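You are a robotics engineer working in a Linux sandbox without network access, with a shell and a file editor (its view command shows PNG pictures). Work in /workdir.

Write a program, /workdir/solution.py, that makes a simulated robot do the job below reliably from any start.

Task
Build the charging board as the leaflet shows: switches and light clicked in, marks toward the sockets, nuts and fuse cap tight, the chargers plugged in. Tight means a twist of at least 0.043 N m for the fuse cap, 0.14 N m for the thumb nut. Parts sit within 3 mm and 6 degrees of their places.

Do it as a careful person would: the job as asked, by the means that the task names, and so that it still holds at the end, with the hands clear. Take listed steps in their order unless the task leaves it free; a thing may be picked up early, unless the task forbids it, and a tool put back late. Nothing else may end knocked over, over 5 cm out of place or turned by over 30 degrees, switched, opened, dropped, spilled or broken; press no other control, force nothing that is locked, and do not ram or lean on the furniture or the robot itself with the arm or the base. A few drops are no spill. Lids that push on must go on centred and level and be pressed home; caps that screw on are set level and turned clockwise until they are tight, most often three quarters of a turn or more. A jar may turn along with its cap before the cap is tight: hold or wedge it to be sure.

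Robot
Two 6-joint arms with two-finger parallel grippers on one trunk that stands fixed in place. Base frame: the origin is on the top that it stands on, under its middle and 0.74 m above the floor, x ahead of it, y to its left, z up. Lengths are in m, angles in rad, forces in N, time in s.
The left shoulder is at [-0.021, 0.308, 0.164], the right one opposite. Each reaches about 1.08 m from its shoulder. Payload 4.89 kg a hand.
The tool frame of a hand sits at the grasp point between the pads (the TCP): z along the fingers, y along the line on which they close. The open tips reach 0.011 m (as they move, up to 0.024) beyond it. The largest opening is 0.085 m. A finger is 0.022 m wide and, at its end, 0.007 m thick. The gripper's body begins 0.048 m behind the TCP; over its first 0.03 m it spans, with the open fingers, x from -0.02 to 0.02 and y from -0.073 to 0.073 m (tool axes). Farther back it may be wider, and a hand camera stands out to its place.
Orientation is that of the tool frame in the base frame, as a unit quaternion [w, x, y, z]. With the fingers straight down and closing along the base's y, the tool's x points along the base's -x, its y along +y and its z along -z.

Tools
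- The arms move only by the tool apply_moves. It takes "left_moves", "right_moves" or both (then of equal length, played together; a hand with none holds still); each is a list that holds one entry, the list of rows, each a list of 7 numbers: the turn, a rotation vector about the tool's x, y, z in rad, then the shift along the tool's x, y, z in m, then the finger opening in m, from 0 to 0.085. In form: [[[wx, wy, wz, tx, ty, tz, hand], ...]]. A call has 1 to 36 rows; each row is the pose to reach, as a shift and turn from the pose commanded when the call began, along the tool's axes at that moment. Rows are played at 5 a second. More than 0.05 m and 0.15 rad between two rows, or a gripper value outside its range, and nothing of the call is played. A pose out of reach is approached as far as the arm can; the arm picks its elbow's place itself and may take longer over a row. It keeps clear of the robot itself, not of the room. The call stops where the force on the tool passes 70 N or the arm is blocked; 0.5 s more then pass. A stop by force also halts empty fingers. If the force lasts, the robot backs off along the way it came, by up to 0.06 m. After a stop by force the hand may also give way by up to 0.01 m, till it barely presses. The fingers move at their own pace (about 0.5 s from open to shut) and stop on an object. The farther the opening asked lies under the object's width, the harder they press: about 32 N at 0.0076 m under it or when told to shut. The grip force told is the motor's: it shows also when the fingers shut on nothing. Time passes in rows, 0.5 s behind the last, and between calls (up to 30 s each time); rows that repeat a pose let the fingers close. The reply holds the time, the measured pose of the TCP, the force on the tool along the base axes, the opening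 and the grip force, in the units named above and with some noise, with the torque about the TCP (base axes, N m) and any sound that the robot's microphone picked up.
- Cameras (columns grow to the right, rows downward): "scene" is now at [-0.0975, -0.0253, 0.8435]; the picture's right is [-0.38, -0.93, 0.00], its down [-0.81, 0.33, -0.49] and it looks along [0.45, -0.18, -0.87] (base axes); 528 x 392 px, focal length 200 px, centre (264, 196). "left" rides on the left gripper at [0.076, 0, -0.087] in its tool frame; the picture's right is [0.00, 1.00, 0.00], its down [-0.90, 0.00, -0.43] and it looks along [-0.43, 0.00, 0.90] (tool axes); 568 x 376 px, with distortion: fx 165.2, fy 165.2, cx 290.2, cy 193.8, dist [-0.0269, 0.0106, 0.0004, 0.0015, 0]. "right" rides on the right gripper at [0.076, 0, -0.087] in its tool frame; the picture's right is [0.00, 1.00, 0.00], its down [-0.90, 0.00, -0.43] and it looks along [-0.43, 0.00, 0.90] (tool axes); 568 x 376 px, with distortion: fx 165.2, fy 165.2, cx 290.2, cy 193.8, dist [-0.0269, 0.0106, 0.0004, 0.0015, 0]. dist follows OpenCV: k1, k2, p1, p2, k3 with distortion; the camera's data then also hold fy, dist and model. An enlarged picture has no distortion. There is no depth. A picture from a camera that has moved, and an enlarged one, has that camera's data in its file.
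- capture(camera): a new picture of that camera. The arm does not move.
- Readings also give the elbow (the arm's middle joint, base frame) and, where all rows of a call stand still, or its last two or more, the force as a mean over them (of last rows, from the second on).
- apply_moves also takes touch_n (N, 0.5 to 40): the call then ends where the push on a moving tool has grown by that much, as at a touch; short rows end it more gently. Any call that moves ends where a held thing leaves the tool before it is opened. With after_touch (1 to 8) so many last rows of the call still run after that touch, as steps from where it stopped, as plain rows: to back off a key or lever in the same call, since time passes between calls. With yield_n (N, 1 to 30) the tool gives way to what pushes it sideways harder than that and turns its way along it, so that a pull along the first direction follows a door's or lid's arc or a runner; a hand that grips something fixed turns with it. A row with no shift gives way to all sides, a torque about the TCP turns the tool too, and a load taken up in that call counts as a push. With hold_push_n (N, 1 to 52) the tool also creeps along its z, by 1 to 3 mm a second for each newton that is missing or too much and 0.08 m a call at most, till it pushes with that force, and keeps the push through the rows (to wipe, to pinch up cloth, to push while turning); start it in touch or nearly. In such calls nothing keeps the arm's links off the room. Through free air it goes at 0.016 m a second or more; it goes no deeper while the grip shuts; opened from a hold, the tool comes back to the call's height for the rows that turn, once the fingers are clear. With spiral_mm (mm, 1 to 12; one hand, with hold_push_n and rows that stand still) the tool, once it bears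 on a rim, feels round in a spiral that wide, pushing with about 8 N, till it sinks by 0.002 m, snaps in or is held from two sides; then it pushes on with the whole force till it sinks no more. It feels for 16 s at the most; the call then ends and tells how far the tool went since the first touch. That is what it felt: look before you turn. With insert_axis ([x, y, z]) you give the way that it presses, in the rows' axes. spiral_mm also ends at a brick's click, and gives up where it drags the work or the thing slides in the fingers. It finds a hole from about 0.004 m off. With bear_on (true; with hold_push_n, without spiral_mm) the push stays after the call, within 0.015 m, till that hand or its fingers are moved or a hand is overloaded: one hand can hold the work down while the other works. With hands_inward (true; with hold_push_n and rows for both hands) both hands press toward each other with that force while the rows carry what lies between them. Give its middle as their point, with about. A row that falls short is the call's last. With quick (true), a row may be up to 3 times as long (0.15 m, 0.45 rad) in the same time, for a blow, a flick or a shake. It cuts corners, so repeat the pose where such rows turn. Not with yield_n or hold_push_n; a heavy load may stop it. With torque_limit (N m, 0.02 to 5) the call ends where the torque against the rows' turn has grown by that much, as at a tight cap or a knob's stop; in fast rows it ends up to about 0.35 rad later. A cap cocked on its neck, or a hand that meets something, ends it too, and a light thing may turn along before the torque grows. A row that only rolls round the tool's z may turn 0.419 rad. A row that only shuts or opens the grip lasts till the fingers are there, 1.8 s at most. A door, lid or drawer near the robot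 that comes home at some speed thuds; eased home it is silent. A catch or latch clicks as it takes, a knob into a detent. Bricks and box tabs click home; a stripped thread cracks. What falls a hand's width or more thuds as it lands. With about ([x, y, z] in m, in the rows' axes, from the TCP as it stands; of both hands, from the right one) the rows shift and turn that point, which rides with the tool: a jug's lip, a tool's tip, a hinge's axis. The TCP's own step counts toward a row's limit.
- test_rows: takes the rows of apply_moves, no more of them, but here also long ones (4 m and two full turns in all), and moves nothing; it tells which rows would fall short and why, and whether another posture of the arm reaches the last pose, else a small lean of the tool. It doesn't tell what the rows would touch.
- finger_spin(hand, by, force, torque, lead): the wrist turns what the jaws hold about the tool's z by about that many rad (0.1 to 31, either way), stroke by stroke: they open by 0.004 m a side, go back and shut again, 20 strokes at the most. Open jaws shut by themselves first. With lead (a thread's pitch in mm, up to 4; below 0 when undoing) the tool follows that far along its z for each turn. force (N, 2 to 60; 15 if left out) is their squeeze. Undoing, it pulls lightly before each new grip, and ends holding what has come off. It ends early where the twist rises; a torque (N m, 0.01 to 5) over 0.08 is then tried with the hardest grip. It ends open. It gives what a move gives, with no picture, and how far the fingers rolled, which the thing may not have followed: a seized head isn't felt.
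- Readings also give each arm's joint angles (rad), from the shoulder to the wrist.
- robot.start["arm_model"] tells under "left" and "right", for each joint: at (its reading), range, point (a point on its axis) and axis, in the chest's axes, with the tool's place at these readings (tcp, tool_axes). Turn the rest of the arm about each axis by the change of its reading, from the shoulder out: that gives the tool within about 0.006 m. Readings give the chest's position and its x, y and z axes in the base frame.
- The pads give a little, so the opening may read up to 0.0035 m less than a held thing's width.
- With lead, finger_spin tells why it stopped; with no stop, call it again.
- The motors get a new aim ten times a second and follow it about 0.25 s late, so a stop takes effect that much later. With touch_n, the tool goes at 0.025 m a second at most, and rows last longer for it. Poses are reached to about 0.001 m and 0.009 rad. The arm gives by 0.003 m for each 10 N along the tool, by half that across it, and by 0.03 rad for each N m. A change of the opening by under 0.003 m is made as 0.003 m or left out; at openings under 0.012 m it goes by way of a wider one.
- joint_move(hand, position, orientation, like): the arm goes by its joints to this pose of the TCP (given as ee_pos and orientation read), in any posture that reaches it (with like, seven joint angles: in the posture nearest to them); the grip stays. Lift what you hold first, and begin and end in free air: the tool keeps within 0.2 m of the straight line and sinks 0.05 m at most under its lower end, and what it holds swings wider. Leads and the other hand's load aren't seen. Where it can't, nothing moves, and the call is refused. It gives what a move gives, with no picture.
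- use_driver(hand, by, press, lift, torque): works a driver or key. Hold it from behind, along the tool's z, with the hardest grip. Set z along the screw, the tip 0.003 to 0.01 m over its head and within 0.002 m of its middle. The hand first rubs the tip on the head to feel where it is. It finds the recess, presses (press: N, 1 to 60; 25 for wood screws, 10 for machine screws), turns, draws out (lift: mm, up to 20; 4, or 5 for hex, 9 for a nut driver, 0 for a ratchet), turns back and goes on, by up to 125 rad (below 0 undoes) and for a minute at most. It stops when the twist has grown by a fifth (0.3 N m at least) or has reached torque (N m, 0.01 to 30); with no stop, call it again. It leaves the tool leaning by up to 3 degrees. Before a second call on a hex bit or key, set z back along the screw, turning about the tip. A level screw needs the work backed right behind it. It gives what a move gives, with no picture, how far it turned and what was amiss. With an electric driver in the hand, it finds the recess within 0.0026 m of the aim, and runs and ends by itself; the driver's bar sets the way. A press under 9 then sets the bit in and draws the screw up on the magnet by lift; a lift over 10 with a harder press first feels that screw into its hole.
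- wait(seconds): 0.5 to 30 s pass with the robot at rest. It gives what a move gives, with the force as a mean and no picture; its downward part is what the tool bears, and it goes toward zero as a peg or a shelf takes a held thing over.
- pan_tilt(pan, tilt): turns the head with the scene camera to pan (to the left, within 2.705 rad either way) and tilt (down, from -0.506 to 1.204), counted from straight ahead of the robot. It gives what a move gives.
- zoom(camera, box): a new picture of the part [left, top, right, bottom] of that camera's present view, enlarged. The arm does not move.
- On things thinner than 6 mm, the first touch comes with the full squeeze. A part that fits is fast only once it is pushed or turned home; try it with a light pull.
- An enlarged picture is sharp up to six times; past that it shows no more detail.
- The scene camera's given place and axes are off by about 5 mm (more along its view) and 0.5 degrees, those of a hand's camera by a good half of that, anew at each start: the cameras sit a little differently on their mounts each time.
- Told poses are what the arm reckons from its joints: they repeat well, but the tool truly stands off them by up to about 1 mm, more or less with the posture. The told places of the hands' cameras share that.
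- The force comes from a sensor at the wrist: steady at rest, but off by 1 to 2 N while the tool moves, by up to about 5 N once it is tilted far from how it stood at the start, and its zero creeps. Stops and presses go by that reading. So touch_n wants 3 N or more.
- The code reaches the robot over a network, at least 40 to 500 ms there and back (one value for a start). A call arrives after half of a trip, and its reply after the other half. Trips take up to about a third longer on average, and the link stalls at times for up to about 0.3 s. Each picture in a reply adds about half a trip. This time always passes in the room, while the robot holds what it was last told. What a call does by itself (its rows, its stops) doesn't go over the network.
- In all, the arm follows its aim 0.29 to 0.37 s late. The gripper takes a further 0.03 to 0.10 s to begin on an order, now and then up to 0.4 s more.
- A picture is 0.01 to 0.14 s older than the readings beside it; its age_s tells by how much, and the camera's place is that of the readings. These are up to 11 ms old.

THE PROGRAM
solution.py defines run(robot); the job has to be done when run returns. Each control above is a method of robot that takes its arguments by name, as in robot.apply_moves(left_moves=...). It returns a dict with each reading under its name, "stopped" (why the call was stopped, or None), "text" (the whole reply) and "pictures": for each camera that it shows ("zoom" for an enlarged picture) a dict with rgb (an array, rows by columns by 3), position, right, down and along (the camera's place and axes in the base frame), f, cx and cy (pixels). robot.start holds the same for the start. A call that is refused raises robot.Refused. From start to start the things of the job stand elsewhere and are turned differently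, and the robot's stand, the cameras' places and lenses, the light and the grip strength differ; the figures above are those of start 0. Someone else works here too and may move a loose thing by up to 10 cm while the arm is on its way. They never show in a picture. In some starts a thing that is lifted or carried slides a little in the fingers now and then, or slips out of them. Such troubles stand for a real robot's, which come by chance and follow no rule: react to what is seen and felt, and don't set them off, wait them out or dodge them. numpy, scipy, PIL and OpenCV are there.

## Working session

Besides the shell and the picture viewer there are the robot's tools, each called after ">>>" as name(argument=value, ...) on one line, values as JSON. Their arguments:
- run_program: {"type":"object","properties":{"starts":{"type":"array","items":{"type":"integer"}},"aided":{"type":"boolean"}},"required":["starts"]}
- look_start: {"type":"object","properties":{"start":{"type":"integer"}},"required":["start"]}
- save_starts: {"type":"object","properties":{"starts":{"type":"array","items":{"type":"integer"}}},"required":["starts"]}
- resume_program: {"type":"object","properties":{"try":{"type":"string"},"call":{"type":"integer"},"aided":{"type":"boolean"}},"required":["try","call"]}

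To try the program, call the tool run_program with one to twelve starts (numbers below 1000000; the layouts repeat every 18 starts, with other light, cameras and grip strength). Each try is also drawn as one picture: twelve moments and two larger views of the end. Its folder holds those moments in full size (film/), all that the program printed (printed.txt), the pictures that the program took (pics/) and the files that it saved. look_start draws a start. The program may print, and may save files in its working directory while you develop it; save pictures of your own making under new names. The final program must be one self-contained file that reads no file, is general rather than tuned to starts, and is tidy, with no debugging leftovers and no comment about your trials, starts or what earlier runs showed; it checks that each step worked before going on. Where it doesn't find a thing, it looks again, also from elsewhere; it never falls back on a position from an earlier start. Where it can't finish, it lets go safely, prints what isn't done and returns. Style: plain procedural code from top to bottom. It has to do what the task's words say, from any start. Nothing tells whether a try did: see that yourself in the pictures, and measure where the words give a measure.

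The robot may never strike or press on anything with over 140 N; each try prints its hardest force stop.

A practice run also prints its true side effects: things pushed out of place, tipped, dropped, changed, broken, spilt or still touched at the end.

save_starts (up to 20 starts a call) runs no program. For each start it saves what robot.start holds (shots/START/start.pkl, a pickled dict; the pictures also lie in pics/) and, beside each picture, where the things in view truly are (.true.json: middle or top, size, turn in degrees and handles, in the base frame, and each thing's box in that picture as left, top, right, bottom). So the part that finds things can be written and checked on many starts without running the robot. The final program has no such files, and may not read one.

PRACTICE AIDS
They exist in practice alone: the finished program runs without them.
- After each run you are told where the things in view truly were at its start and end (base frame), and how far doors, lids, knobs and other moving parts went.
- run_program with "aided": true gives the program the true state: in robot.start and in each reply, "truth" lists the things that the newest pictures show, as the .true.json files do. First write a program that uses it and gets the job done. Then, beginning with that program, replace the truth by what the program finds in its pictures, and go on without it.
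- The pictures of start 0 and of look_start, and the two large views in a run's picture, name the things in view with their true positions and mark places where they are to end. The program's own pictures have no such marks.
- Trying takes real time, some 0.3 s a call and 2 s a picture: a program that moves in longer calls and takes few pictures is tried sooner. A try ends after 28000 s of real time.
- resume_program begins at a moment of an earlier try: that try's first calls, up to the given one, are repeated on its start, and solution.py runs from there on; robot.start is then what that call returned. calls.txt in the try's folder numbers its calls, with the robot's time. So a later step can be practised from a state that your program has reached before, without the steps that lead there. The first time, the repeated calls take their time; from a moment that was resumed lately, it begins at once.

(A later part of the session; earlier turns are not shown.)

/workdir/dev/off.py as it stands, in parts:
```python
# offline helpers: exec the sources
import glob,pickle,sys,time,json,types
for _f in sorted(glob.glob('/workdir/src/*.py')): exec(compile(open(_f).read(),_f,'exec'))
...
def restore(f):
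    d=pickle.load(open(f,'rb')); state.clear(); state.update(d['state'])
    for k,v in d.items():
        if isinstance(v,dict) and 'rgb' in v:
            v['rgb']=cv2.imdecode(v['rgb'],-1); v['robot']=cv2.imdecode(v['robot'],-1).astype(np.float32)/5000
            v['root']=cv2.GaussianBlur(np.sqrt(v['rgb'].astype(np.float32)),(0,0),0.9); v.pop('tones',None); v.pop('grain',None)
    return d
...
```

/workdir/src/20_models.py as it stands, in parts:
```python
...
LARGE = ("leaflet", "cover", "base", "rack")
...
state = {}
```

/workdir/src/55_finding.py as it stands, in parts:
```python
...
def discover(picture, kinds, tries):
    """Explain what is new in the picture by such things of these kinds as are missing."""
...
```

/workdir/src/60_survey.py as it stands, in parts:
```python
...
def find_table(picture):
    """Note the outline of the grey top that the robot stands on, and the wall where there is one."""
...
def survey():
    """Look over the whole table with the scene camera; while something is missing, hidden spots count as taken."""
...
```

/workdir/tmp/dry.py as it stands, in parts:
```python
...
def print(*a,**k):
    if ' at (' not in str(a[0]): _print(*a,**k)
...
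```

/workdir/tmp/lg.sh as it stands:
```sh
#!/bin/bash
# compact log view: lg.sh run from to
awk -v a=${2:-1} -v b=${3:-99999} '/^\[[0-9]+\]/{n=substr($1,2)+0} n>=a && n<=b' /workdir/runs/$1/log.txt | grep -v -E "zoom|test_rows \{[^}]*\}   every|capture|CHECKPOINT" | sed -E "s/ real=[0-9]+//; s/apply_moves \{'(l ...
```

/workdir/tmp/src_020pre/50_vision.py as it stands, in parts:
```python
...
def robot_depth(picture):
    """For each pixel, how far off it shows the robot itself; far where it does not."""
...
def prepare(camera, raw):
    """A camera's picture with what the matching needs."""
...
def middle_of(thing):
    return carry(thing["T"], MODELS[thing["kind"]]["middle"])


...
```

View /workdir/runs/019_start43/film.png

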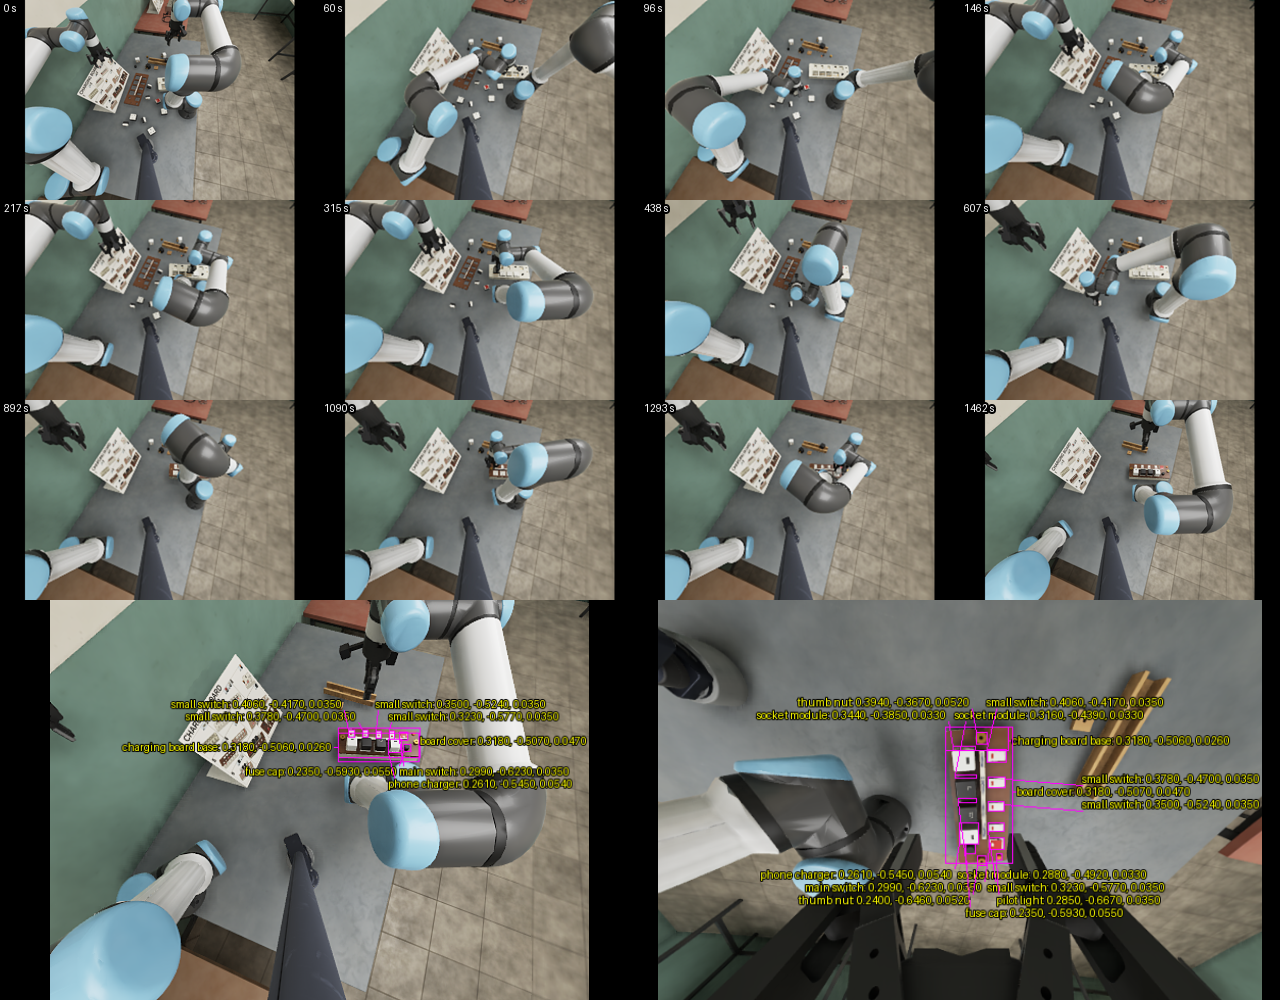

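```bash
cd /workdir && N=14 tmp/lg.sh 019_start45 1 14; echo; W=250 N=120 tmp/lg.sh 019_start36 13 141
```

```text
[1] t=1.5 pan_tilt {pan: 0.4471170361235967, tilt: 1.2} 
[3] t=8.4 l25} p=[-0.4139 0.7304 0.3494] F=[0.0, -0.1, -0.4] o=0.0851 g=0.1 
[5] t=11.3 r6} p=[ 0.3143 -0.0845 0.5 ] F=[-0.1, -0.4, -0.3] o=0.0851 g=0.0 
 survey missing {leaflet: 1}
 STEP 0 (socket, (-60, 33, 18))
 PRINT socket at (-60, 33) mm
 plan socket [0.2849 0.4808 0.015 ] 1.0s (right, [0.7, 0.2, 0.0], tilt 29, up then 1, w 50 o 66 cost 7.7)
 PRINT trouble: the right hand cannot look at the board
 plan socket [0.381 0.6544 0.015 ] 0.1s (left, FINAL, tilt 0, up then 1, w 44 o 60 cost 15.4)
 PRINT trouble: the left hand cannot look at the board
[13] t=47.6 pan_tilt {pan: 0.4350824458308626, tilt: 1.2} 

 survey missing {}
 STEP 0 (socket, (-60, 33, 18))
 PRINT socket at (-60, 33) mm
 plan socket [ 0.1635 -0.3414 0.015 ] 1.1s (left, [0.14, -0.12, 0.0], tilt 29, up then 1, w 50 o 66 cost 7.2)
[15] t=50.2 l11} p=[ 0.2838 -0.2468 0.1795] F=[0.9, -0.5, -1.8] o=0.0851 g=0.1 
[18] t=55.0 l14} p=[ 0.4885 -0.3574 0.1637] F=[-0.2, -0.7, -1.8] o=0.0851 g=0.0 
[21] t=59.2 l10} p=[ 0.4297 -0.2986 0.1646] F=[0.5, -1.3, -1.3] o=0.0851 g=0.0 
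[24] t=63.4 l11} p=[ 0.2496 -0.3086 0.1635] F=[-0.5, -1.7, 1.2] o=0.0851 g=0.1 
 mount left [-0.15 -0.7 -0.53] rot [ 0.28 -0.14 0.14] scene [12.04 2.95 -1.61] rot [ 0.1 0.05 -0.34] base [ 364.02 -343.5 -0. ] rot [ 0. 0. -44.84]
[27] t=71.8 l26} p=[ 0.1718 -0.3338 0.0996] F=[0.6, -0.5, -1.6] o=0.0664 g=0.0 
[28] t=73.2 l2} p=[ 0.1669 -0.337 0.0965] F=[0.7, -1.1, -1.5] o=0.0664 g=0.1 
 inspect socket True at [ 0.158 -0.352 0.015] up [0. 0. 1.] moved [-0.65 0.86 -0. ] rot [ 0. 0. -0.21] sup 0.96
 plan socket [ 0.158 -0.352 0.015] 0.6s (left, [0.14, -0.12, 0.0], tilt 29, up then 1, w 50 o 66 cost 2.1)
[30] t=76.7 l6, touch_n: 5.0} p=[ 0.1594 -0.3474 0.0901] F=[1.1, -1.0, -1.3] o=0.0664 g=0.0 left hand out of reach, approached as far as the arm can: row 2 (row 2: the arm would meet the robots body; short by 0.011 m and 0.0 rad)
[31] t=78.2 l2} p=[ 0.1595 -0.3468 0.1296] F=[0.7, -1.5, -1.4] o=0.0664 g=0.1 
 PRINT trouble: something is in the way at the socket
 plan socket [ 0.1993 -0.2006 0.015 ] 0.1s (left, FINAL, tilt 0, up then 1, w 44 o 60 cost 9.8)
[33] t=82.1 l12} p=[ 0.1994 -0.2011 0.0928] F=[0.0, -0.4, -0.4] o=0.0605 g=0.2 
 inspect socket True at [ 0.1991 -0.1997 0.015 ] up [0. 0. 1.] moved [-0.77 0.56 0. ] rot [0. 0. 0.82] sup 0.88
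 plan socket [ 0.1991 -0.1997 0.015 ] 0.1s (left, FINAL, tilt 0, up then 1, w 44 o 60 cost 8.6)
[35] t=86.9 l5, touch_n: 5.0} p=[ 0.1986 -0.1997 0.0426] F=[0.1, -0.7, -0.3] o=0.0605 g=0.0 
[36] t=89.0 l1} p=[ 0.1985 -0.1998 0.0429] F=[0.1, -0.5, 0.1] o=0.044 g=37.2 
 took socket in hand [-0.26 -0.29 0.33] rot [ 0.05 -0.03 -0.12] sup 0.96 TRUE d=[0.6 1.2 0.1] z=[0.0, 0.03] tilt=0
[39] t=93.2 l11} p=[ 0.3453 -0.2768 0.1184] F=[0.6, -1.4, -0.8] o=0.044 g=37.7 
 sight socket in hand [-0.04 0.02 0.01] rot [ 0.01 0.05 -0.01] sup 0.99 carrier moved [ 0.09 -0.19 0. ] rot [0. 0. 0.01] sup 0.99
[41] t=96.7 l4, touch_n: 5.0} p=[ 0.3443 -0.2768 0.0823] F=[-0.6, -0.8, -0.4] o=0.044 g=38.4 
 sight socket in hand [ 0.02 0.01 -0.01] rot [ 0.03 0.01 -0.03] sup 0.86 carrier moved [-0.14 0.27 0. ] rot [0. 0. 0.01] sup 1.00
[43] t=99.9 l4, touch_n: 4.0} p=[ 0.3444 -0.2778 0.0609] F=[-0.2, -1.4, 0.4] o=0.044 g=37.3 TOUCH row 4
 off [ 0.05 -0.57 0. ] rot [0.02 0.08 0.06]
[44] t=103.0 l10, hold_push_n: np.float64(8.0), insert_axis: [-0.0007642285043227924, -0.0018485527172624615, 0.9999979994018211]} p=[ 0.3445 -0.2779 0.0607] F=[-1.0, 0.4, 6.5] o=0.044 g=38.2 
 off [ 0.23 -0.65 -0.2 ] rot [-0.09 0.03 -0.04]
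[45] t=104.8 l1} p=[ 0.3444 -0.2779 0.0608] F=[-0.3, -1.4, -0.2] o=0.0496 g=0.1 
[46] t=106.5 l3} p=[ 0.3444 -0.2781 0.1023] F=[-0.1, -0.9, -0.3] o=0.0496 g=0.1 
[47] t=108.1 l3} p=[ 0.3443 -0.2778 0.1123] F=[-0.5, -0.8, -0.9] o=0.0605 g=0.1 
 proud socket 0.3 sup 0.96 TRUE d=[ 0.4 0.1 -0. ] z=[0.018, 0.048] tilt=0
 STEP 1 (socket, (0, 33, 18))
 PRINT socket at (0, 33) mm
 plan socket [ 0.0513 -0.14 0.015 ] 0.1s (left, FINAL, tilt 0, up then 1, w 44 o 60 cost 13.2)
[50] t=114.1 l19} p=[ 0.0517 -0.1397 0.1028] F=[-0.5, -0.9, -0.5] o=0.0605 g=0.0 
 inspect socket True at [ 0.0512 -0.138 0.015 ] up [0. 0. 1.] moved [-0.11 -1.95 0. ] rot [ 0. 0. -0.12] sup 0.99
 plan socket [ 0.0512 -0.138 0.015 ] 0.1s (left, FINAL, tilt 0, up then 1, w 44 o 60 cost 11.4)
[52] t=119.3 l6, touch_n: 5.0} p=[ 0.0507 -0.1372 0.0425] F=[0.1, -1.2, -0.4] o=0.0605 g=0.0 
[53] t=120.9 l1} p=[ 0.0508 -0.1371 0.0424] F=[0.2, -1.4, -0.4] o=0.0 g=29.1 
[54] t=122.6 l1} p=[ 0.0507 -0.1371 0.0424] F=[0.3, -1.2, -0.4] o=0.0605 g=0.1 
[55] t=124.2 l3} p=[ 0.0508 -0.1373 0.0822] F=[-0.1, -0.8, -0.2] o=0.0605 g=0.0 
 PRINT trouble: the fingers missed the socket
 plan socket [0.4008 0.0761 0.015 ] 0.1s (left, FINAL, tilt 0, up then 1, w 44 o 60 cost 12.2)
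[57] t=129.7 l20} p=[0.4005 0.0773 0.1031] F=[-0.4, -1.3, 0.0] o=0.0605 g=0.1 
 inspect socket True at [0.4005 0.0759 0.015 ] up [0. 0. 1.] moved [-0.04 -0.37 0. ] rot [ 0. 0. -0.01] sup 0.97
 plan socket [0.4005 0.0759 0.015 ] 0.1s (left, FINAL, tilt 0, up then 1, w 44 o 60 cost 10.5)
[59] t=134.8 l6, touch_n: 5.0} p=[0.4002 0.0759 0.0429] F=[0.6, -1.0, -0.9] o=0.0605 g=0.0 
[60] t=136.9 l1} p=[0.4002 0.0758 0.0432] F=[0.2, -1.3, -1.3] o=0.044 g=37.5 
 took socket in hand [ 0.22 -0.29 0.61] rot [ 0.04 -0.16 -0.04] sup 0.97 TRUE d=[-0. 0.4 0.2] z=[0.0, 0.03] tilt=0
[63] t=142.3 l17} p=[ 0.3878 -0.3204 0.12 ] F=[-0.3, -1.2, -0.8] o=0.044 g=37.5 
 sight socket in hand [-0.03 0.03 -0.01] rot [ 0.02 0.01 -0.02] sup 0.99 carrier moved [ 0.13 -0.03 0. ] rot [ 0. 0. -0.] sup 0.99
[65] t=146.0 l4, touch_n: 5.0} p=[ 0.3872 -0.3198 0.0826] F=[0.5, -0.8, -0.8] o=0.044 g=37.5 
 sight socket in hand [ 0.03 -0.01 -0.03] rot [ 0.04 -0.03 -0.04] sup 0.89 carrier moved [-0.09 -0.08 0. ] rot [0. 0. 0.02] sup 1.00
[67] t=149.1 l4, touch_n: 4.0} p=[ 0.3877 -0.3203 0.0609] F=[-0.6, -0.8, -0.4] o=0.044 g=37.5 TOUCH row 4
 off [-0.17 0.19 -0.24] rot [-0.07 0.33 0.09]
[68] t=152.1 l10, hold_push_n: np.float64(8.0), insert_axis: [-0.00891681304868276, -0.0006514749112215552, 0.9999600322140354]} p=[ 0.3878 -0.3207 0.0607] F=[-2.2, 3.0, 9.1] o=0.044 g=37.8 
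 off [ 0.27 0.01 -0.44] rot [-0.02 0.22 -0.06]
[69] t=154.6 l1} p=[ 0.3878 -0.3207 0.0608] F=[-0.4, -0.6, -1.0] o=0.0496 g=0.1 
[70] t=156.2 l3} p=[ 0.3875 -0.3207 0.1006] F=[-0.6, -0.5, -0.4] o=0.0496 g=0.2 
[71] t=157.9 l3} p=[ 0.3874 -0.3206 0.111 ] F=[0.1, -0.9, -0.5] o=0.0605 g=0.1 
 proud socket 0.1 sup 0.97 TRUE d=[ 1.1 0.2 -0. ] z=[0.018, 0.048] tilt=0
 STEP 2 (socket, (60, 33, 18))
 PRINT socket at (60, 33) mm
 plan socket [ 0.158 -0.352 0.015] 0.6s (left, [0.18, -0.16, 0.0], tilt 29, up then 1, w 50 o 66 cost 3.2)
[73] t=157.9 test_rows {left_moves: 15} left hand would fall short: row 13, 14, 15 (row 13: the arm would meet the robots body; short by 0.017 m and 0.0 rad; another posture of the arm reaches the last pose)
 PRINT trouble: the left arm finds no way
 plan socket [ 0.0512 -0.138 0.015 ] 0.1s (left, FINAL, tilt 0, up then 1, w 44 o 60 cost 13.9)
[75] t=164.9 l19} p=[ 0.051 -0.138 0.1038] F=[0.9, -1.6, -0.7] o=0.0605 g=0.2 
 inspect socket False at [ 0.0512 -0.138 0.015 ] up [0. 0. 1.] moved [0. 0. 0.] rot [0. 0. 0.] sup 0.00
 found [(socket, [0.003, -0.208, 0.015])]
 PRINT trouble: the socket is not where it was seen
[78] t=168.5 pan_tilt {pan: -0.32371598183734634, tilt: 1.2} 
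[80] t=172.8 l14} p=[0.3135 0.0839 0.5008] F=[-0.5, -1.8, -1.2] o=0.0605 g=0.0 
[82] t=174.8 r2} p=[-0.4137 -0.7306 0.3499] F=[0.1, -0.4, 0.2] o=0.0851 g=0.0 
 survey missing {}
 plan socket [ 0.0034 -0.2082 0.015 ] 0.1s (left, FINAL, tilt 0, up then 1, w 44 o 60 cost 12.9)
[92] t=184.7 l15} p=[ 0.0047 -0.2106 0.1038] F=[0.3, -1.6, -1.0] o=0.0605 g=0.1 
 inspect socket True at [ 0.0034 -0.2081 0.015 ] up [0. 0. 1.] moved [-0.1 0.01 0. ] rot [ -0. -0. -90.09] sup 0.99
 plan socket [ 0.0034 -0.2081 0.015 ] 0.1s (left, FINAL, tilt 0, up then 1, w 44 o 60 cost 13.1)
[95] t=190.2 l14} p=[ 0.0027 -0.2077 0.1028] F=[-0.1, -1.2, -0.1] o=0.0605 g=0.1 
 inspect socket True at [ 0.0033 -0.2082 0.015 ] up [0. 0. 1.] moved [0.1 0.04 0. ] rot [ 0. 0. -0.02] sup 0.96
 plan socket [ 0.0033 -0.2082 0.015 ] 0.1s (left, FINAL, tilt 0, up then 1, w 44 o 60 cost 11.8)
[97] t=195.3 l6, touch_n: 5.0} p=[ 0.0037 -0.2082 0.0429] F=[-0.3, -1.2, -0.6] o=0.0605 g=0.1 
[98] t=197.3 l1} p=[ 0.0036 -0.2081 0.0431] F=[0.3, -0.6, -0.4] o=0.044 g=37.8 
 took socket in hand [-0.15 -0.26 0.51] rot [-0.03 -0.18 0.02] sup 0.99 TRUE d=[0.5 0.1 0.3] z=[0.0, 0.03] tilt=0
[101] t=204.4 l25} p=[ 0.4303 -0.362 0.1199] F=[-0.7, -0.9, -1.7] o=0.044 g=37.8 
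 sight socket in hand [-0.02 -0.03 -0. ] rot [ 0.02 -0.03 -0.06] sup 1.00 carrier moved [-0.23 -0.39 0. ] rot [ 0. 0. -0.03] sup 0.99
[103] t=208.2 l4, touch_n: 5.0} p=[ 0.429 -0.3628 0.0822] F=[0.3, -0.8, -0.5] o=0.044 g=38.1 
 sight socket in hand [ 0.01 0. -0. ] rot [ 0.02 -0.07 0.01] sup 0.96 carrier moved [-0.05 -0.06 0. ] rot [0. 0. 0.02] sup 1.00
[105] t=211.2 l4, touch_n: 4.0} p=[ 0.4294 -0.3622 0.061 ] F=[-0.4, -0.7, 0.5] o=0.044 g=37.8 TOUCH row 4
 off [-0.36 -0.1 -0.07] rot [-0.18 0.14 -0.19]
[106] t=214.3 l10, hold_push_n: np.float64(8.0), insert_axis: [-0.007388446157398291, 0.0030625269245492916, 0.9999680153846]} p=[ 0.4295 -0.3624 0.061 ] F=[-1.0, 0.1, 7.1] o=0.044 g=37.2 
 off [-0.15 -0.17 -0.07] rot [-0.18 0.14 -0.19]
[107] t=216.1 l1} p=[ 0.4295 -0.3624 0.0609] F=[-0.4, -0.7, -0.1] o=0.0496 g=0.1 
[108] t=217.8 l3} p=[ 0.4295 -0.3623 0.1011] F=[0.0, -0.7, -0.7] o=0.0496 g=0.0 
[109] t=219.4 l3} p=[ 0.4293 -0.3623 0.1112] F=[-0.2, 0.1, -0.5] o=0.0605 g=0.0 
 proud socket -0.0 sup 1.00 TRUE d=[ 0.7 0.8 -0. ] z=[0.018, 0.048] tilt=0
 STEP 3 (socket, (120, 33, 18))
 PRINT socket at (120, 33) mm
 plan socket [ 0.158 -0.352 0.015] 0.6s (left, [0.3, -0.56, 0.0], tilt 29, up then 1, w 50 o 66 cost 3.4)
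[111] t=219.4 test_rows {left_moves: 15} left hand would fall short: row 13, 14, 15 (row 13: the arm would meet the robots body; short by 0.019 m and 0.0 rad; another posture of the arm reaches the last pose)
 PRINT trouble: the left arm finds no way
 plan socket [ 0.158 -0.352 0.015] 0.5s (left, [0.34, -0.56, 0.0], tilt 46, up then 1, w 50 o 66 cost 5.2)
[112] t=219.4 test_rows {left_moves: 21} left hand would fall short: row 19, 20, 21 (row 19: the arm would meet the robots body; short by 0.017 m and 0.0 rad; another posture of the arm reaches the last pose)
 PRINT trouble: the left arm finds no way
[113] t=223.5 pan_tilt {pan: -0.314936776327199, tilt: 1.2} 
[115] t=227.9 l14} p=[ 0.4376 -0.0006 0.4999] F=[0.6, -1.1, 0.0] o=0.0664 g=0.1 
[117] t=229.8 r2} p=[-0.4137 -0.7305 0.35 ] F=[0.3, 0.1, 0.2] o=0.0851 g=0.0 
 survey missing {}
 plan socket [ 0.158 -0.352 0.015] 0.4s (right, [0.18, -0.16, 0.0], tilt 46, up then 1, w 50 o 66 cost 12.7)
[127] t=243.9 r33} p=[ 0.2789 -0.259 0.1793] F=[0.0, 0.1, 0.6] o=0.0851 g=0.1 
[130] t=248.9 r14} p=[ 0.5174 -0.4291 0.163 ] F=[-0.7, 0.7, 1.3] o=0.0851 g=0.0 
[133] t=253.7 r14} p=[ 0.3648 -0.4127 0.1638] F=[0.8, -1.2, -0.1] o=0.0851 g=0.0 
[136] t=258.4 r14} p=[ 0.2794 -0.3292 0.164 ] F=[0.5, -0.6, -0.4] o=0.0851 g=0.0 
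 mount right [ 1.38 -1.16 -4.43] rot [-0.04 0.14 -0.26] scene [12.04 2.95 -1.61] rot [ 0.1 0.05 -0.34] base [ 364.34 -342.45 -0. ] rot [ 0. 0. -45.07]
[138] t=258.4 test_rows {right_moves: 19} right hand would fall short: row 18, 19 (row 18: the arm would meet the robots body; short by 0.009 m and 0.0 rad; another posture of the arm reaches the last pose)
```

```bash
cd /workdir && python -c "
import cv2,glob
f=sorted(glob.glob('runs/019_start45/*survey.jpg'))[0]
im=cv2.imread(f); print(im.shape); cv2.imwrite('tmp/a.png',cv2.resize(im,None,fx=.55,fy=.55,interpolation=cv2.INTER_AREA))"
```

```text
(1764, 2376, 3)
```

View /workdir/tmp/a.png

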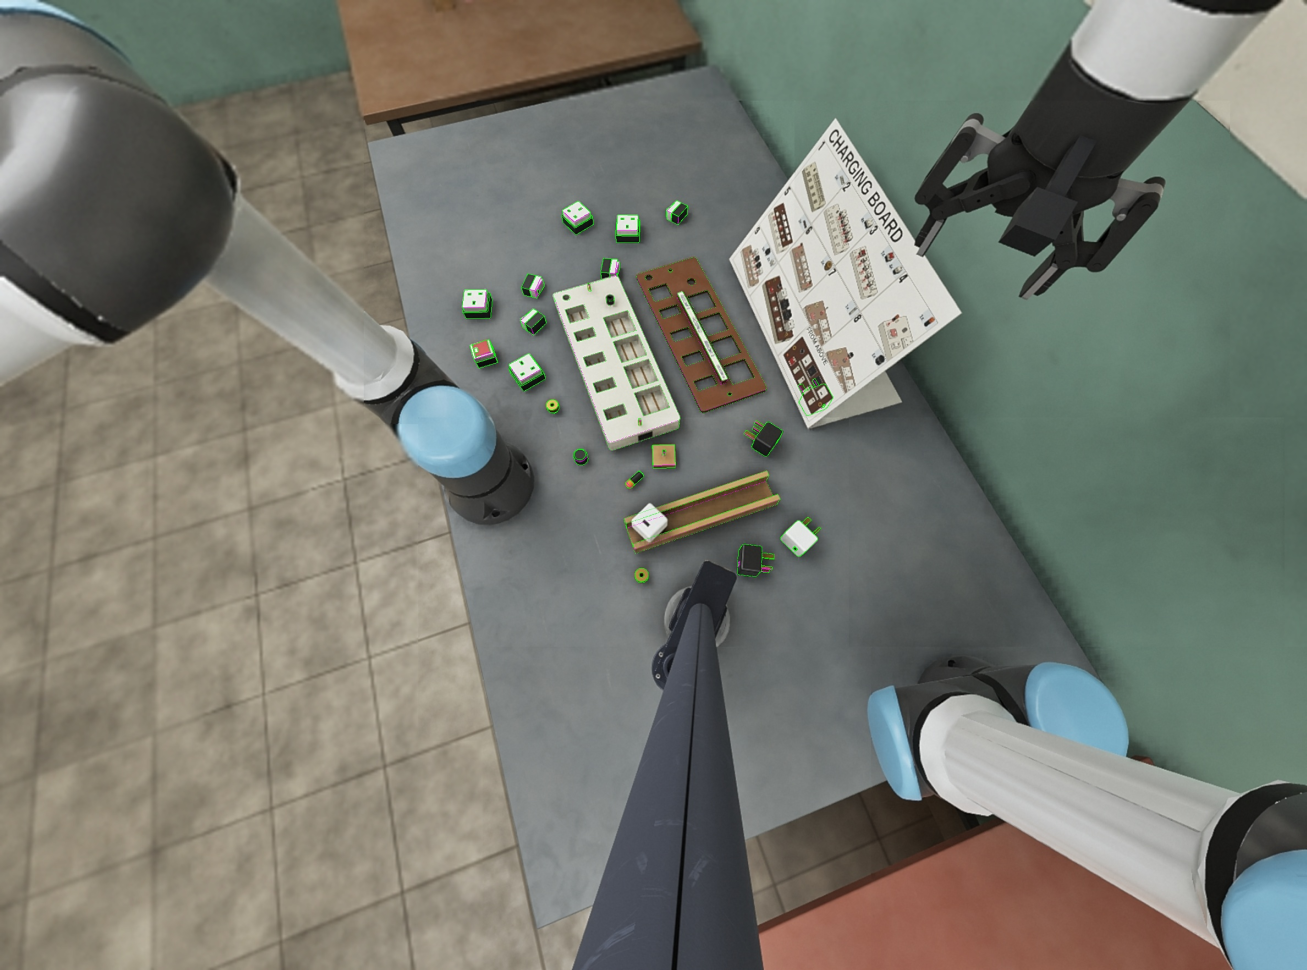

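```bash
cd /workdir && export OMP_NUM_THREADS=1 OPENBLAS_NUM_THREADS=1 && cat > tmp/t30.py <<'EOF'
exec(open('/workdir/dev/off.py').read())
cv2.setNumThreads(1)
_pd=pin_down
def pin_down(*a):
    r=_pd(*a); last[:]=[r]; return r
_id=identify
def identify(*a):
    last[:]=[]; r=_id(*a)
    if last: f=last[0]; print('   ',f['kind'],bool(r),middle_of(f).round(3),'fill %.2f seen %.2f sup %.2f'%(f['fill'],f['seen'],f['support']),end=';')
    else: print('   none',end=';')
    return r
last=[]
for f in sys.argv[1:]:
    d=restore(f); p=d["picture"]; state["things"]=[]; state["gone"]=[]; p["robot"]=robot_depth(p)
    if not isinstance(state['table'],tuple):
        raw=dict(rgb=cv2.resize(p['rgb'],None,fx=1/3,fy=1/3,interpolation=cv2.INTER_AREA),f=p['f']/3,cx=(p['centre'][0]+.5)/3,cy=(p['centre'][1]+.5)/3,position=p['told'][:3,3],right=p['told'][:3,0],down=p['told'][:3,1],along=p['told'][:3,2]); find_table(prepare('scene',raw))
    print(f[5:17],end='')
    for kind in LARGE[:int(os.environ.get('K',1))]:
        p.pop("tones", None); discover(p,[kind],3)
    print(flush=True)
EOF
sed -i 's/^import glob,pickle,sys,time,json,types/import glob,pickle,sys,time,json,types,os/' dev/off.py
python tmp/t30.py $(cat tmp/ovs.txt) $(for s in 36 40 43 45; do ls runs/019_start$s/*survey.pkl | head -1; done)
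```

```text
018_start0/0    leaflet True [ 0.723 -0.18   0.131] fill 2.89 seen 1.00 sup 0.81;
010_start11/    leaflet True [ 0.614 -0.068  0.131] fill 2.99 seen 1.00 sup 0.82;
010_start5/o    leaflet True [ 0.665 -0.083  0.131] fill 2.81 seen 0.99 sup 0.78;
010_start7/o    leaflet True [0.581 0.004 0.131] fill 2.99 seen 0.99 sup 0.79;
010_start8/o    leaflet True [ 0.637 -0.06   0.131] fill 2.97 seen 1.00 sup 0.80;
010_start9/o    leaflet True [0.617 0.038 0.131] fill 2.77 seen 0.99 sup 0.78;
017_start19/    leaflet True [ 0.702 -0.179  0.131] fill 3.07 seen 1.00 sup 0.80;
017_start20/    leaflet True [ 0.562 -0.045  0.131] fill 3.03 seen 1.00 sup 0.79;
017_start21/    leaflet True [0.543 0.008 0.131] fill 2.75 seen 0.99 sup 0.85;
017_start22/    leaflet True [ 0.698 -0.108  0.131] fill 2.80 seen 0.97 sup 0.85;
017_start24/    leaflet True [ 0.692 -0.146  0.131] fill 3.12 seen 1.00 sup 0.76;
017_start28/    leaflet True [ 0.571 -0.015  0.131] fill 2.83 seen 0.98 sup 0.81;
017_start30/    leaflet True [0.511 0.028 0.131] fill 2.90 seen 0.94 sup 0.75;
017_start31/    leaflet True [ 0.57  -0.029  0.131] fill 3.11 seen 0.98 sup 0.72;
017_start32/    leaflet True [0.614 0.03  0.131] fill 3.01 seen 1.00 sup 0.80;
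017_start33/    leaflet True [ 0.607 -0.016  0.131] fill 2.99 seen 0.96 sup 0.56;
017_start34/    leaflet True [0.673 0.062 0.131] fill 2.85 seen 0.94 sup 0.72;
017_start35/    leaflet True [0.615 0.022 0.131] fill 3.04 seen 0.96 sup 0.72;
019_start36/    leaflet True [ 0.739 -0.166  0.131] fill 2.62 seen 0.99 sup 0.79;
019_start40/    leaflet True [ 0.705 -0.107  0.131] fill 3.06 seen 0.97 sup 0.67;
019_start43/    leaflet True [0.574 0.006 0.131] fill 2.76 seen 0.96 sup 0.69;
019_start45/    leaflet False [0.622 0.041 0.131] fill 3.07 seen 0.97 sup 0.55;    leaflet False [0.414 0.186 0.131] fill 0.93 seen 1.00 sup 0.41;    leaflet False [-0.264  0.326  0.131] fill 0.37 seen 1.00 sup 0.25;
```

```bash
cd /workdir && grep -h "would fall short\|out of reach" runs/019_*/log.txt | cut -c1-260; W=250 N=60 tmp/lg.sh 019_start36 138 142;  W=250 N=60 tmp/lg.sh 019_start36 232 285 | grep -v "^ sight"
```

```text
[30] t=76.7 real=169 apply_moves {'left_moves': 6, 'touch_n': 5.0} p=[ 0.1594 -0.3474  0.0901] F=[1.1, -1.0, -1.3] M=[0.05, 0.21, -0.04] o=0.0664 g=0.0  left hand out of reach, approached as far as the arm can: row 2 (row 2: the arm would meet the robot's body
[73] t=157.9 real=305 test_rows {'left_moves': 15}   left hand would fall short: row 13, 14, 15 (row 13: the arm would meet the robot's body; short by 0.017 m and 0.0 rad; another posture of the arm reaches the last pose)
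[111] t=219.4 real=402 test_rows {'left_moves': 15}   left hand would fall short: row 13, 14, 15 (row 13: the arm would meet the robot's body; short by 0.019 m and 0.0 rad; another posture of the arm reaches the last pose)
[112] t=219.4 real=404 test_rows {'left_moves': 21}   left hand would fall short: row 19, 20, 21 (row 19: the arm would meet the robot's body; short by 0.017 m and 0.0 rad; another posture of the arm reaches the last pose)
[138] t=258.4 real=465 test_rows {'right_moves': 19}   right hand would fall short: row 18, 19 (row 18: the arm would meet the robot's body; short by 0.009 m and 0.0 rad; another posture of the arm reaches the last pose)
[141] t=266.6 real=472 test_rows {'left_moves': 18}   left hand would fall short: row 16, 17, 18 (row 16: the arm would meet the robot's body; short by 0.017 m and 0.0 rad; another posture of the arm reaches the last pose)
[142] t=266.6 real=474 test_rows {'left_moves': 18}   left hand would fall short: row 16, 17, 18 (row 16: the arm would meet the robot's body; short by 0.016 m and 0.0 rad; another posture of the arm reaches the last pose)
[247] t=493.6 real=818 test_rows {'right_moves': 31}   right hand would fall short: row 25, 26, 27, 28, 29, 30, 31 (row 25: joint 6 at its end (1 is at the shoulder); short by 0.018 m and 2.147 rad; another posture of the arm reaches the last pose)
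[248] t=493.6 real=820 test_rows {'right_moves': 32}   right hand would fall short: row 26, 27, 28, 29, 30, 31, 32 (row 26: joint 6 at its end (1 is at the shoulder); short by 0.017 m and 2.164 rad; another posture of the arm reaches the last pose)
[249] t=493.6 real=822 test_rows {'right_moves': 32}   right hand would fall short: row 26, 27, 28, 29, 30, 31, 32 (row 26: joint 6 at its end (1 is at the shoulder); short by 0.019 m and 2.077 rad; another posture of the arm reaches the last pose)
[250] t=493.6 real=823 test_rows {'right_moves': 32}   right hand would fall short: row 26, 27, 28, 29, 30, 31, 32 (row 26: joint 6 at its end (1 is at the shoulder); short by 0.023 m and 2.321 rad; another posture of the arm reaches the last pose)
[265] t=528.3 real=876 test_rows {'right_moves': 32}   right hand would fall short: row 25, 26, 27, 28, 29, 30, 31, 32 (row 25: joint 6 at its end (1 is at the shoulder); short by 0.02 m and 1.937 rad; another posture of the arm reaches the last pose)
[266] t=528.3 real=878 test_rows {'right_moves': 33}   right hand would fall short: row 25, 26, 27, 28, 29, 30, 31, 32, 33 (row 25: joint 6 at its end (1 is at the shoulder); short by 0.019 m and 2.059 rad; another posture of the arm reaches the last pose)
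[267] t=528.3 real=879 test_rows {'right_moves': 33}   right hand would fall short: row 26, 27, 28, 29, 30, 31, 32, 33 (row 26: joint 6 at its end (1 is at the shoulder); short by 0.02 m and 1.902 rad; another posture of the arm reaches the last pose)
[268] t=528.3 real=882 test_rows {'right_moves': 33}   right hand would fall short: row 26 (row 26: the arm would meet the robot's body; short by 0.043 m and 3.77 rad; another posture of the arm reaches the last pose)
[138] t=258.4 test_rows {right_moves: 19} right hand would fall short: row 18, 19 (row 18: the arm would meet the robots body; short by 0.009 m and 0.0 rad; another posture of the arm reaches the last pose)
 PRINT trouble: the right arm finds no way
 plan socket [ 0.158 -0.352 0.015] 0.6s (left, [0.3, -0.56, 0.0], tilt 29, up then 1, w 50 o 66 cost 7.3)
[140] t=266.6 r18} p=[-0.1308 -0.6311 0.3505] F=[0.0, 0.2, 0.3] o=0.0661 g=0.1 
[141] t=266.6 test_rows {left_moves: 18} left hand would fall short: row 16, 17, 18 (row 16: the arm would meet the robots body; short by 0.017 m and 0.0 rad; another posture of the arm reaches the last pose)
 PRINT trouble: the left arm finds no way
 plan socket [ 0.158 -0.352 0.015] 0.5s (left, [0.34, -0.56, 0.0], tilt 46, up then 1, w 50 o 66 cost 8.8)
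[142] t=266.6 test_rows {left_moves: 18} left hand would fall short: row 16, 17, 18 (row 16: the arm would meet the robots body; short by 0.016 m and 0.0 rad; another posture of the arm reaches the last pose)
 PRINT trouble: the left arm finds no way
 PRINT FAILED (socket, (120, 33, 18))
 STEP 4 (main switch, (-112, -37, 18))
 PRINT main switch at (-112, -37) mm
 plan main switch [ 0.1014 -0.2264 0.017 ] 0.1s (left, FINAL, tilt 0, up then 1, w 34 o 50 cost 17.0)
 proud small switch -0.4 sup 1.00 TRUE d=[-0. 1.3 -0. ] z=[0.018, 0.052] tilt=0
 STEP 7 (small switch, (60, -37, 18))
 PRINT small switch at (60, -37) mm
 plan small switch [ 0.3047 -0.0254 0.011 ] 1.0s (left, [0.26, -0.08, 0.0], tilt 45, up then 1, w 38 o 54 cost 4.3)
[234] t=465.3 l14} p=[ 0.313 -0.0187 0.0967] F=[0.7, -1.9, -2.1] o=0.054 g=0.0 
 inspect small switch True at [ 0.3051 -0.0248 0.011 ] up [1. 0. 0.] moved [ 0. -0.47 0.72] rot [-0.7 -0. -0. ] sup 0.98
 plan small switch [ 0.3051 -0.0248 0.011 ] 1.1s (left, [0.26, -0.08, 0.0], tilt 45, up then 1, w 38 o 54 cost 2.6)
[236] t=471.8 l6, touch_n: 5.0} p=[ 0.3125 -0.0185 0.0271] F=[0.9, -1.3, -2.3] o=0.054 g=0.0 
[237] t=473.4 l1} p=[ 0.3125 -0.0185 0.0273] F=[1.1, -1.1, -2.0] o=0.0381 g=38.3 
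 took small switch in hand [ 0.18 -0.16 -0.26] rot [ 0.04 0.12 -0.16] sup 0.88 TRUE d=[0.2 0.7 0.1] z=[0.0, 0.022] tilt=90
[240] t=480.4 l24} p=[ 0.2479 -0.0682 0.1064] F=[-0.3, -2.3, -1.8] o=0.0381 g=38.0 
[242] t=486.1 l7, touch_n: 3.0} p=[ 0.2482 -0.0687 0.0261] F=[0.7, -3.1, -0.4] o=0.0381 g=38.0 TOUCH row 7
 off [ 0.13 0.08 -0.65] rot [-0.04 -0.05 0.06]
[243] t=487.5 l1} p=[ 0.2482 -0.0687 0.026 ] F=[0.6, -2.8, -1.2] o=0.0496 g=0.1 
[244] t=489.2 l3} p=[ 0.2484 -0.0687 0.0711] F=[0.4, -2.6, -1.5] o=0.0496 g=0.1 
 plan small switch [ 0.26 -0.08 0.017] 0.1s (right, FINAL, tilt 0, up then 1, w 38 o 54 cost 17.9)
[246] t=493.6 l13} p=[0.0825 0.1382 0.3504] F=[0.1, -1.0, 0.0] o=0.0496 g=0.1 
[247] t=493.6 test_rows {right_moves: 31} right hand would fall short: row 25, 26, 27, 28, 29, 30, 31 (row 25: joint 6 at its end (1 is at the shoulder); short by 0.018 m and 2.147 rad; another posture of the arm reaches the last pose)
[248] t=493.6 test_rows {right_moves: 32} right hand would fall short: row 26, 27, 28, 29, 30, 31, 32 (row 26: joint 6 at its end (1 is at the shoulder); short by 0.017 m and 2.164 rad; another posture of the arm reaches the last pose)
[249] t=493.6 test_rows {right_moves: 32} right hand would fall short: row 26, 27, 28, 29, 30, 31, 32 (row 26: joint 6 at its end (1 is at the shoulder); short by 0.019 m and 2.077 rad; another posture of the arm reaches the last pose)
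[250] t=493.6 test_rows {right_moves: 32} right hand would fall short: row 26, 27, 28, 29, 30, 31, 32 (row 26: joint 6 at its end (1 is at the shoulder); short by 0.023 m and 2.321 rad; another posture of the arm reaches the last pose)
 PRINT trouble: the right arm finds no way
 plan small switch [ 0.211 -0.0206 0.011 ] 1.2s (left, [0.38, 0.0, 0.0], tilt 38, up then 1, w 38 o 54 cost 4.1)
[252] t=500.7 l9} p=[ 0.2209 -0.0181 0.0974] F=[0.7, -0.1, -1.2] o=0.0535 g=0.1 
 inspect small switch True at [ 0.2126 -0.0202 0.011 ] up [1. 0. 0.] moved [-0. -0.32 1.6 ] rot [-0.1 0. -0. ] sup 0.94
 plan small switch [ 0.2126 -0.0202 0.011 ] 1.1s (left, [0.38, 0.0, 0.0], tilt 38, up then 1, w 38 o 54 cost 2.8)
[254] t=507.1 l6, touch_n: 5.0} p=[ 0.2217 -0.0193 0.0284] F=[1.1, -0.4, -1.6] o=0.0535 g=0.1 
[255] t=508.7 l1} p=[ 0.2217 -0.0193 0.0286] F=[0.7, -0.3, -1.2] o=0.0381 g=37.8 
 took small switch in hand [-0.19 -0.31 0.49] rot [-0.03 0.02 0.07] sup 0.93 TRUE d=[-0.8 0.1 0. ] z=[0.0, 0.022] tilt=90
[258] t=515.3 l22} p=[0.3631 0.0074 0.1068] F=[0.3, -2.0, -0.7] o=0.0381 g=37.7 
[260] t=520.9 l7, touch_n: 3.0} p=[0.3601 0.0084 0.0278] F=[-0.1, -2.1, 1.7] o=0.0381 g=37.8 
[261] t=522.4 l1} p=[0.3605 0.0083 0.0267] F=[-0.5, -2.3, -0.9] o=0.0496 g=0.0 
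[262] t=524.0 l3} p=[0.3602 0.0086 0.071 ] F=[0.0, -2.9, -1.8] o=0.0496 g=0.0 
 plan small switch [0.38 0. 0.017] 0.1s (right, FINAL, tilt 0, up then 1, w 38 o 54 cost 18.6)
[264] t=528.3 l13} p=[ 0.0788 -0.0016 0.3494] F=[0.3, -1.5, -0.7] o=0.0496 g=0.0 
[265] t=528.3 test_rows {right_moves: 32} right hand would fall short: row 25, 26, 27, 28, 29, 30, 31, 32 (row 25: joint 6 at its end (1 is at the shoulder); short by 0.02 m and 1.937 rad; another posture of the arm reaches the last pose)
[266] t=528.3 test_rows {right_moves: 33} right hand would fall short: row 25, 26, 27, 28, 29, 30, 31, 32, 33 (row 25: joint 6 at its end (1 is at the shoulder); short by 0.019 m and 2.059 rad; another posture of the arm reaches the last pose)
[267] t=528.3 test_rows {right_moves: 33} right hand would fall short: row 26, 27, 28, 29, 30, 31, 32, 33 (row 26: joint 6 at its end (1 is at the shoulder); short by 0.02 m and 1.902 rad; another posture of the arm reaches the last pose)
[268] t=528.3 test_rows {right_moves: 33} right hand would fall short: row 26 (row 26: the arm would meet the robots body; short by 0.043 m and 3.77 rad; another posture of the arm reaches the last pose)
 PRINT trouble: the right arm finds no way
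[269] t=532.1 pan_tilt {pan: -0.31682038295879045, tilt: 1.2} 
[271] t=535.6 l10} p=[0.3752 0.1416 0.5003] F=[0.0, -0.3, -0.6] o=0.0496 g=0.2 
[273] t=538.1 r5} p=[-0.4131 -0.7306 0.3496] F=[0.2, 0.1, 0.9] o=0.054 g=0.0 
 survey missing {}
 plan small switch [ 0.26 -0.08 0.017] 0.1s (right, FINAL, tilt 0, up then 1, w 22 o 38 cost 18.4)
[283] t=552.3 r36} p=[ 0.4769 -0.3121 0.1532] F=[0.0, -0.2, 0.7] o=0.0451 g=0.1 
[284] t=555.5 r11} p=[ 0.2604 -0.0795 0.0957] F=[0.0, 0.0, 0.9] o=0.0451 g=0.1 
 inspect small switch True at [ 0.2598 -0.0792 0.017 ] up [0. 0. 1.] moved [ 0.71 -0.47 0. ] rot [ 0. 0. -0.06] sup 1.00
 plan small switch [ 0.2598 -0.0792 0.017 ] 0.1s (right, FINAL, tilt 0, up then 1, w 22 o 38 cost 9.1)
```

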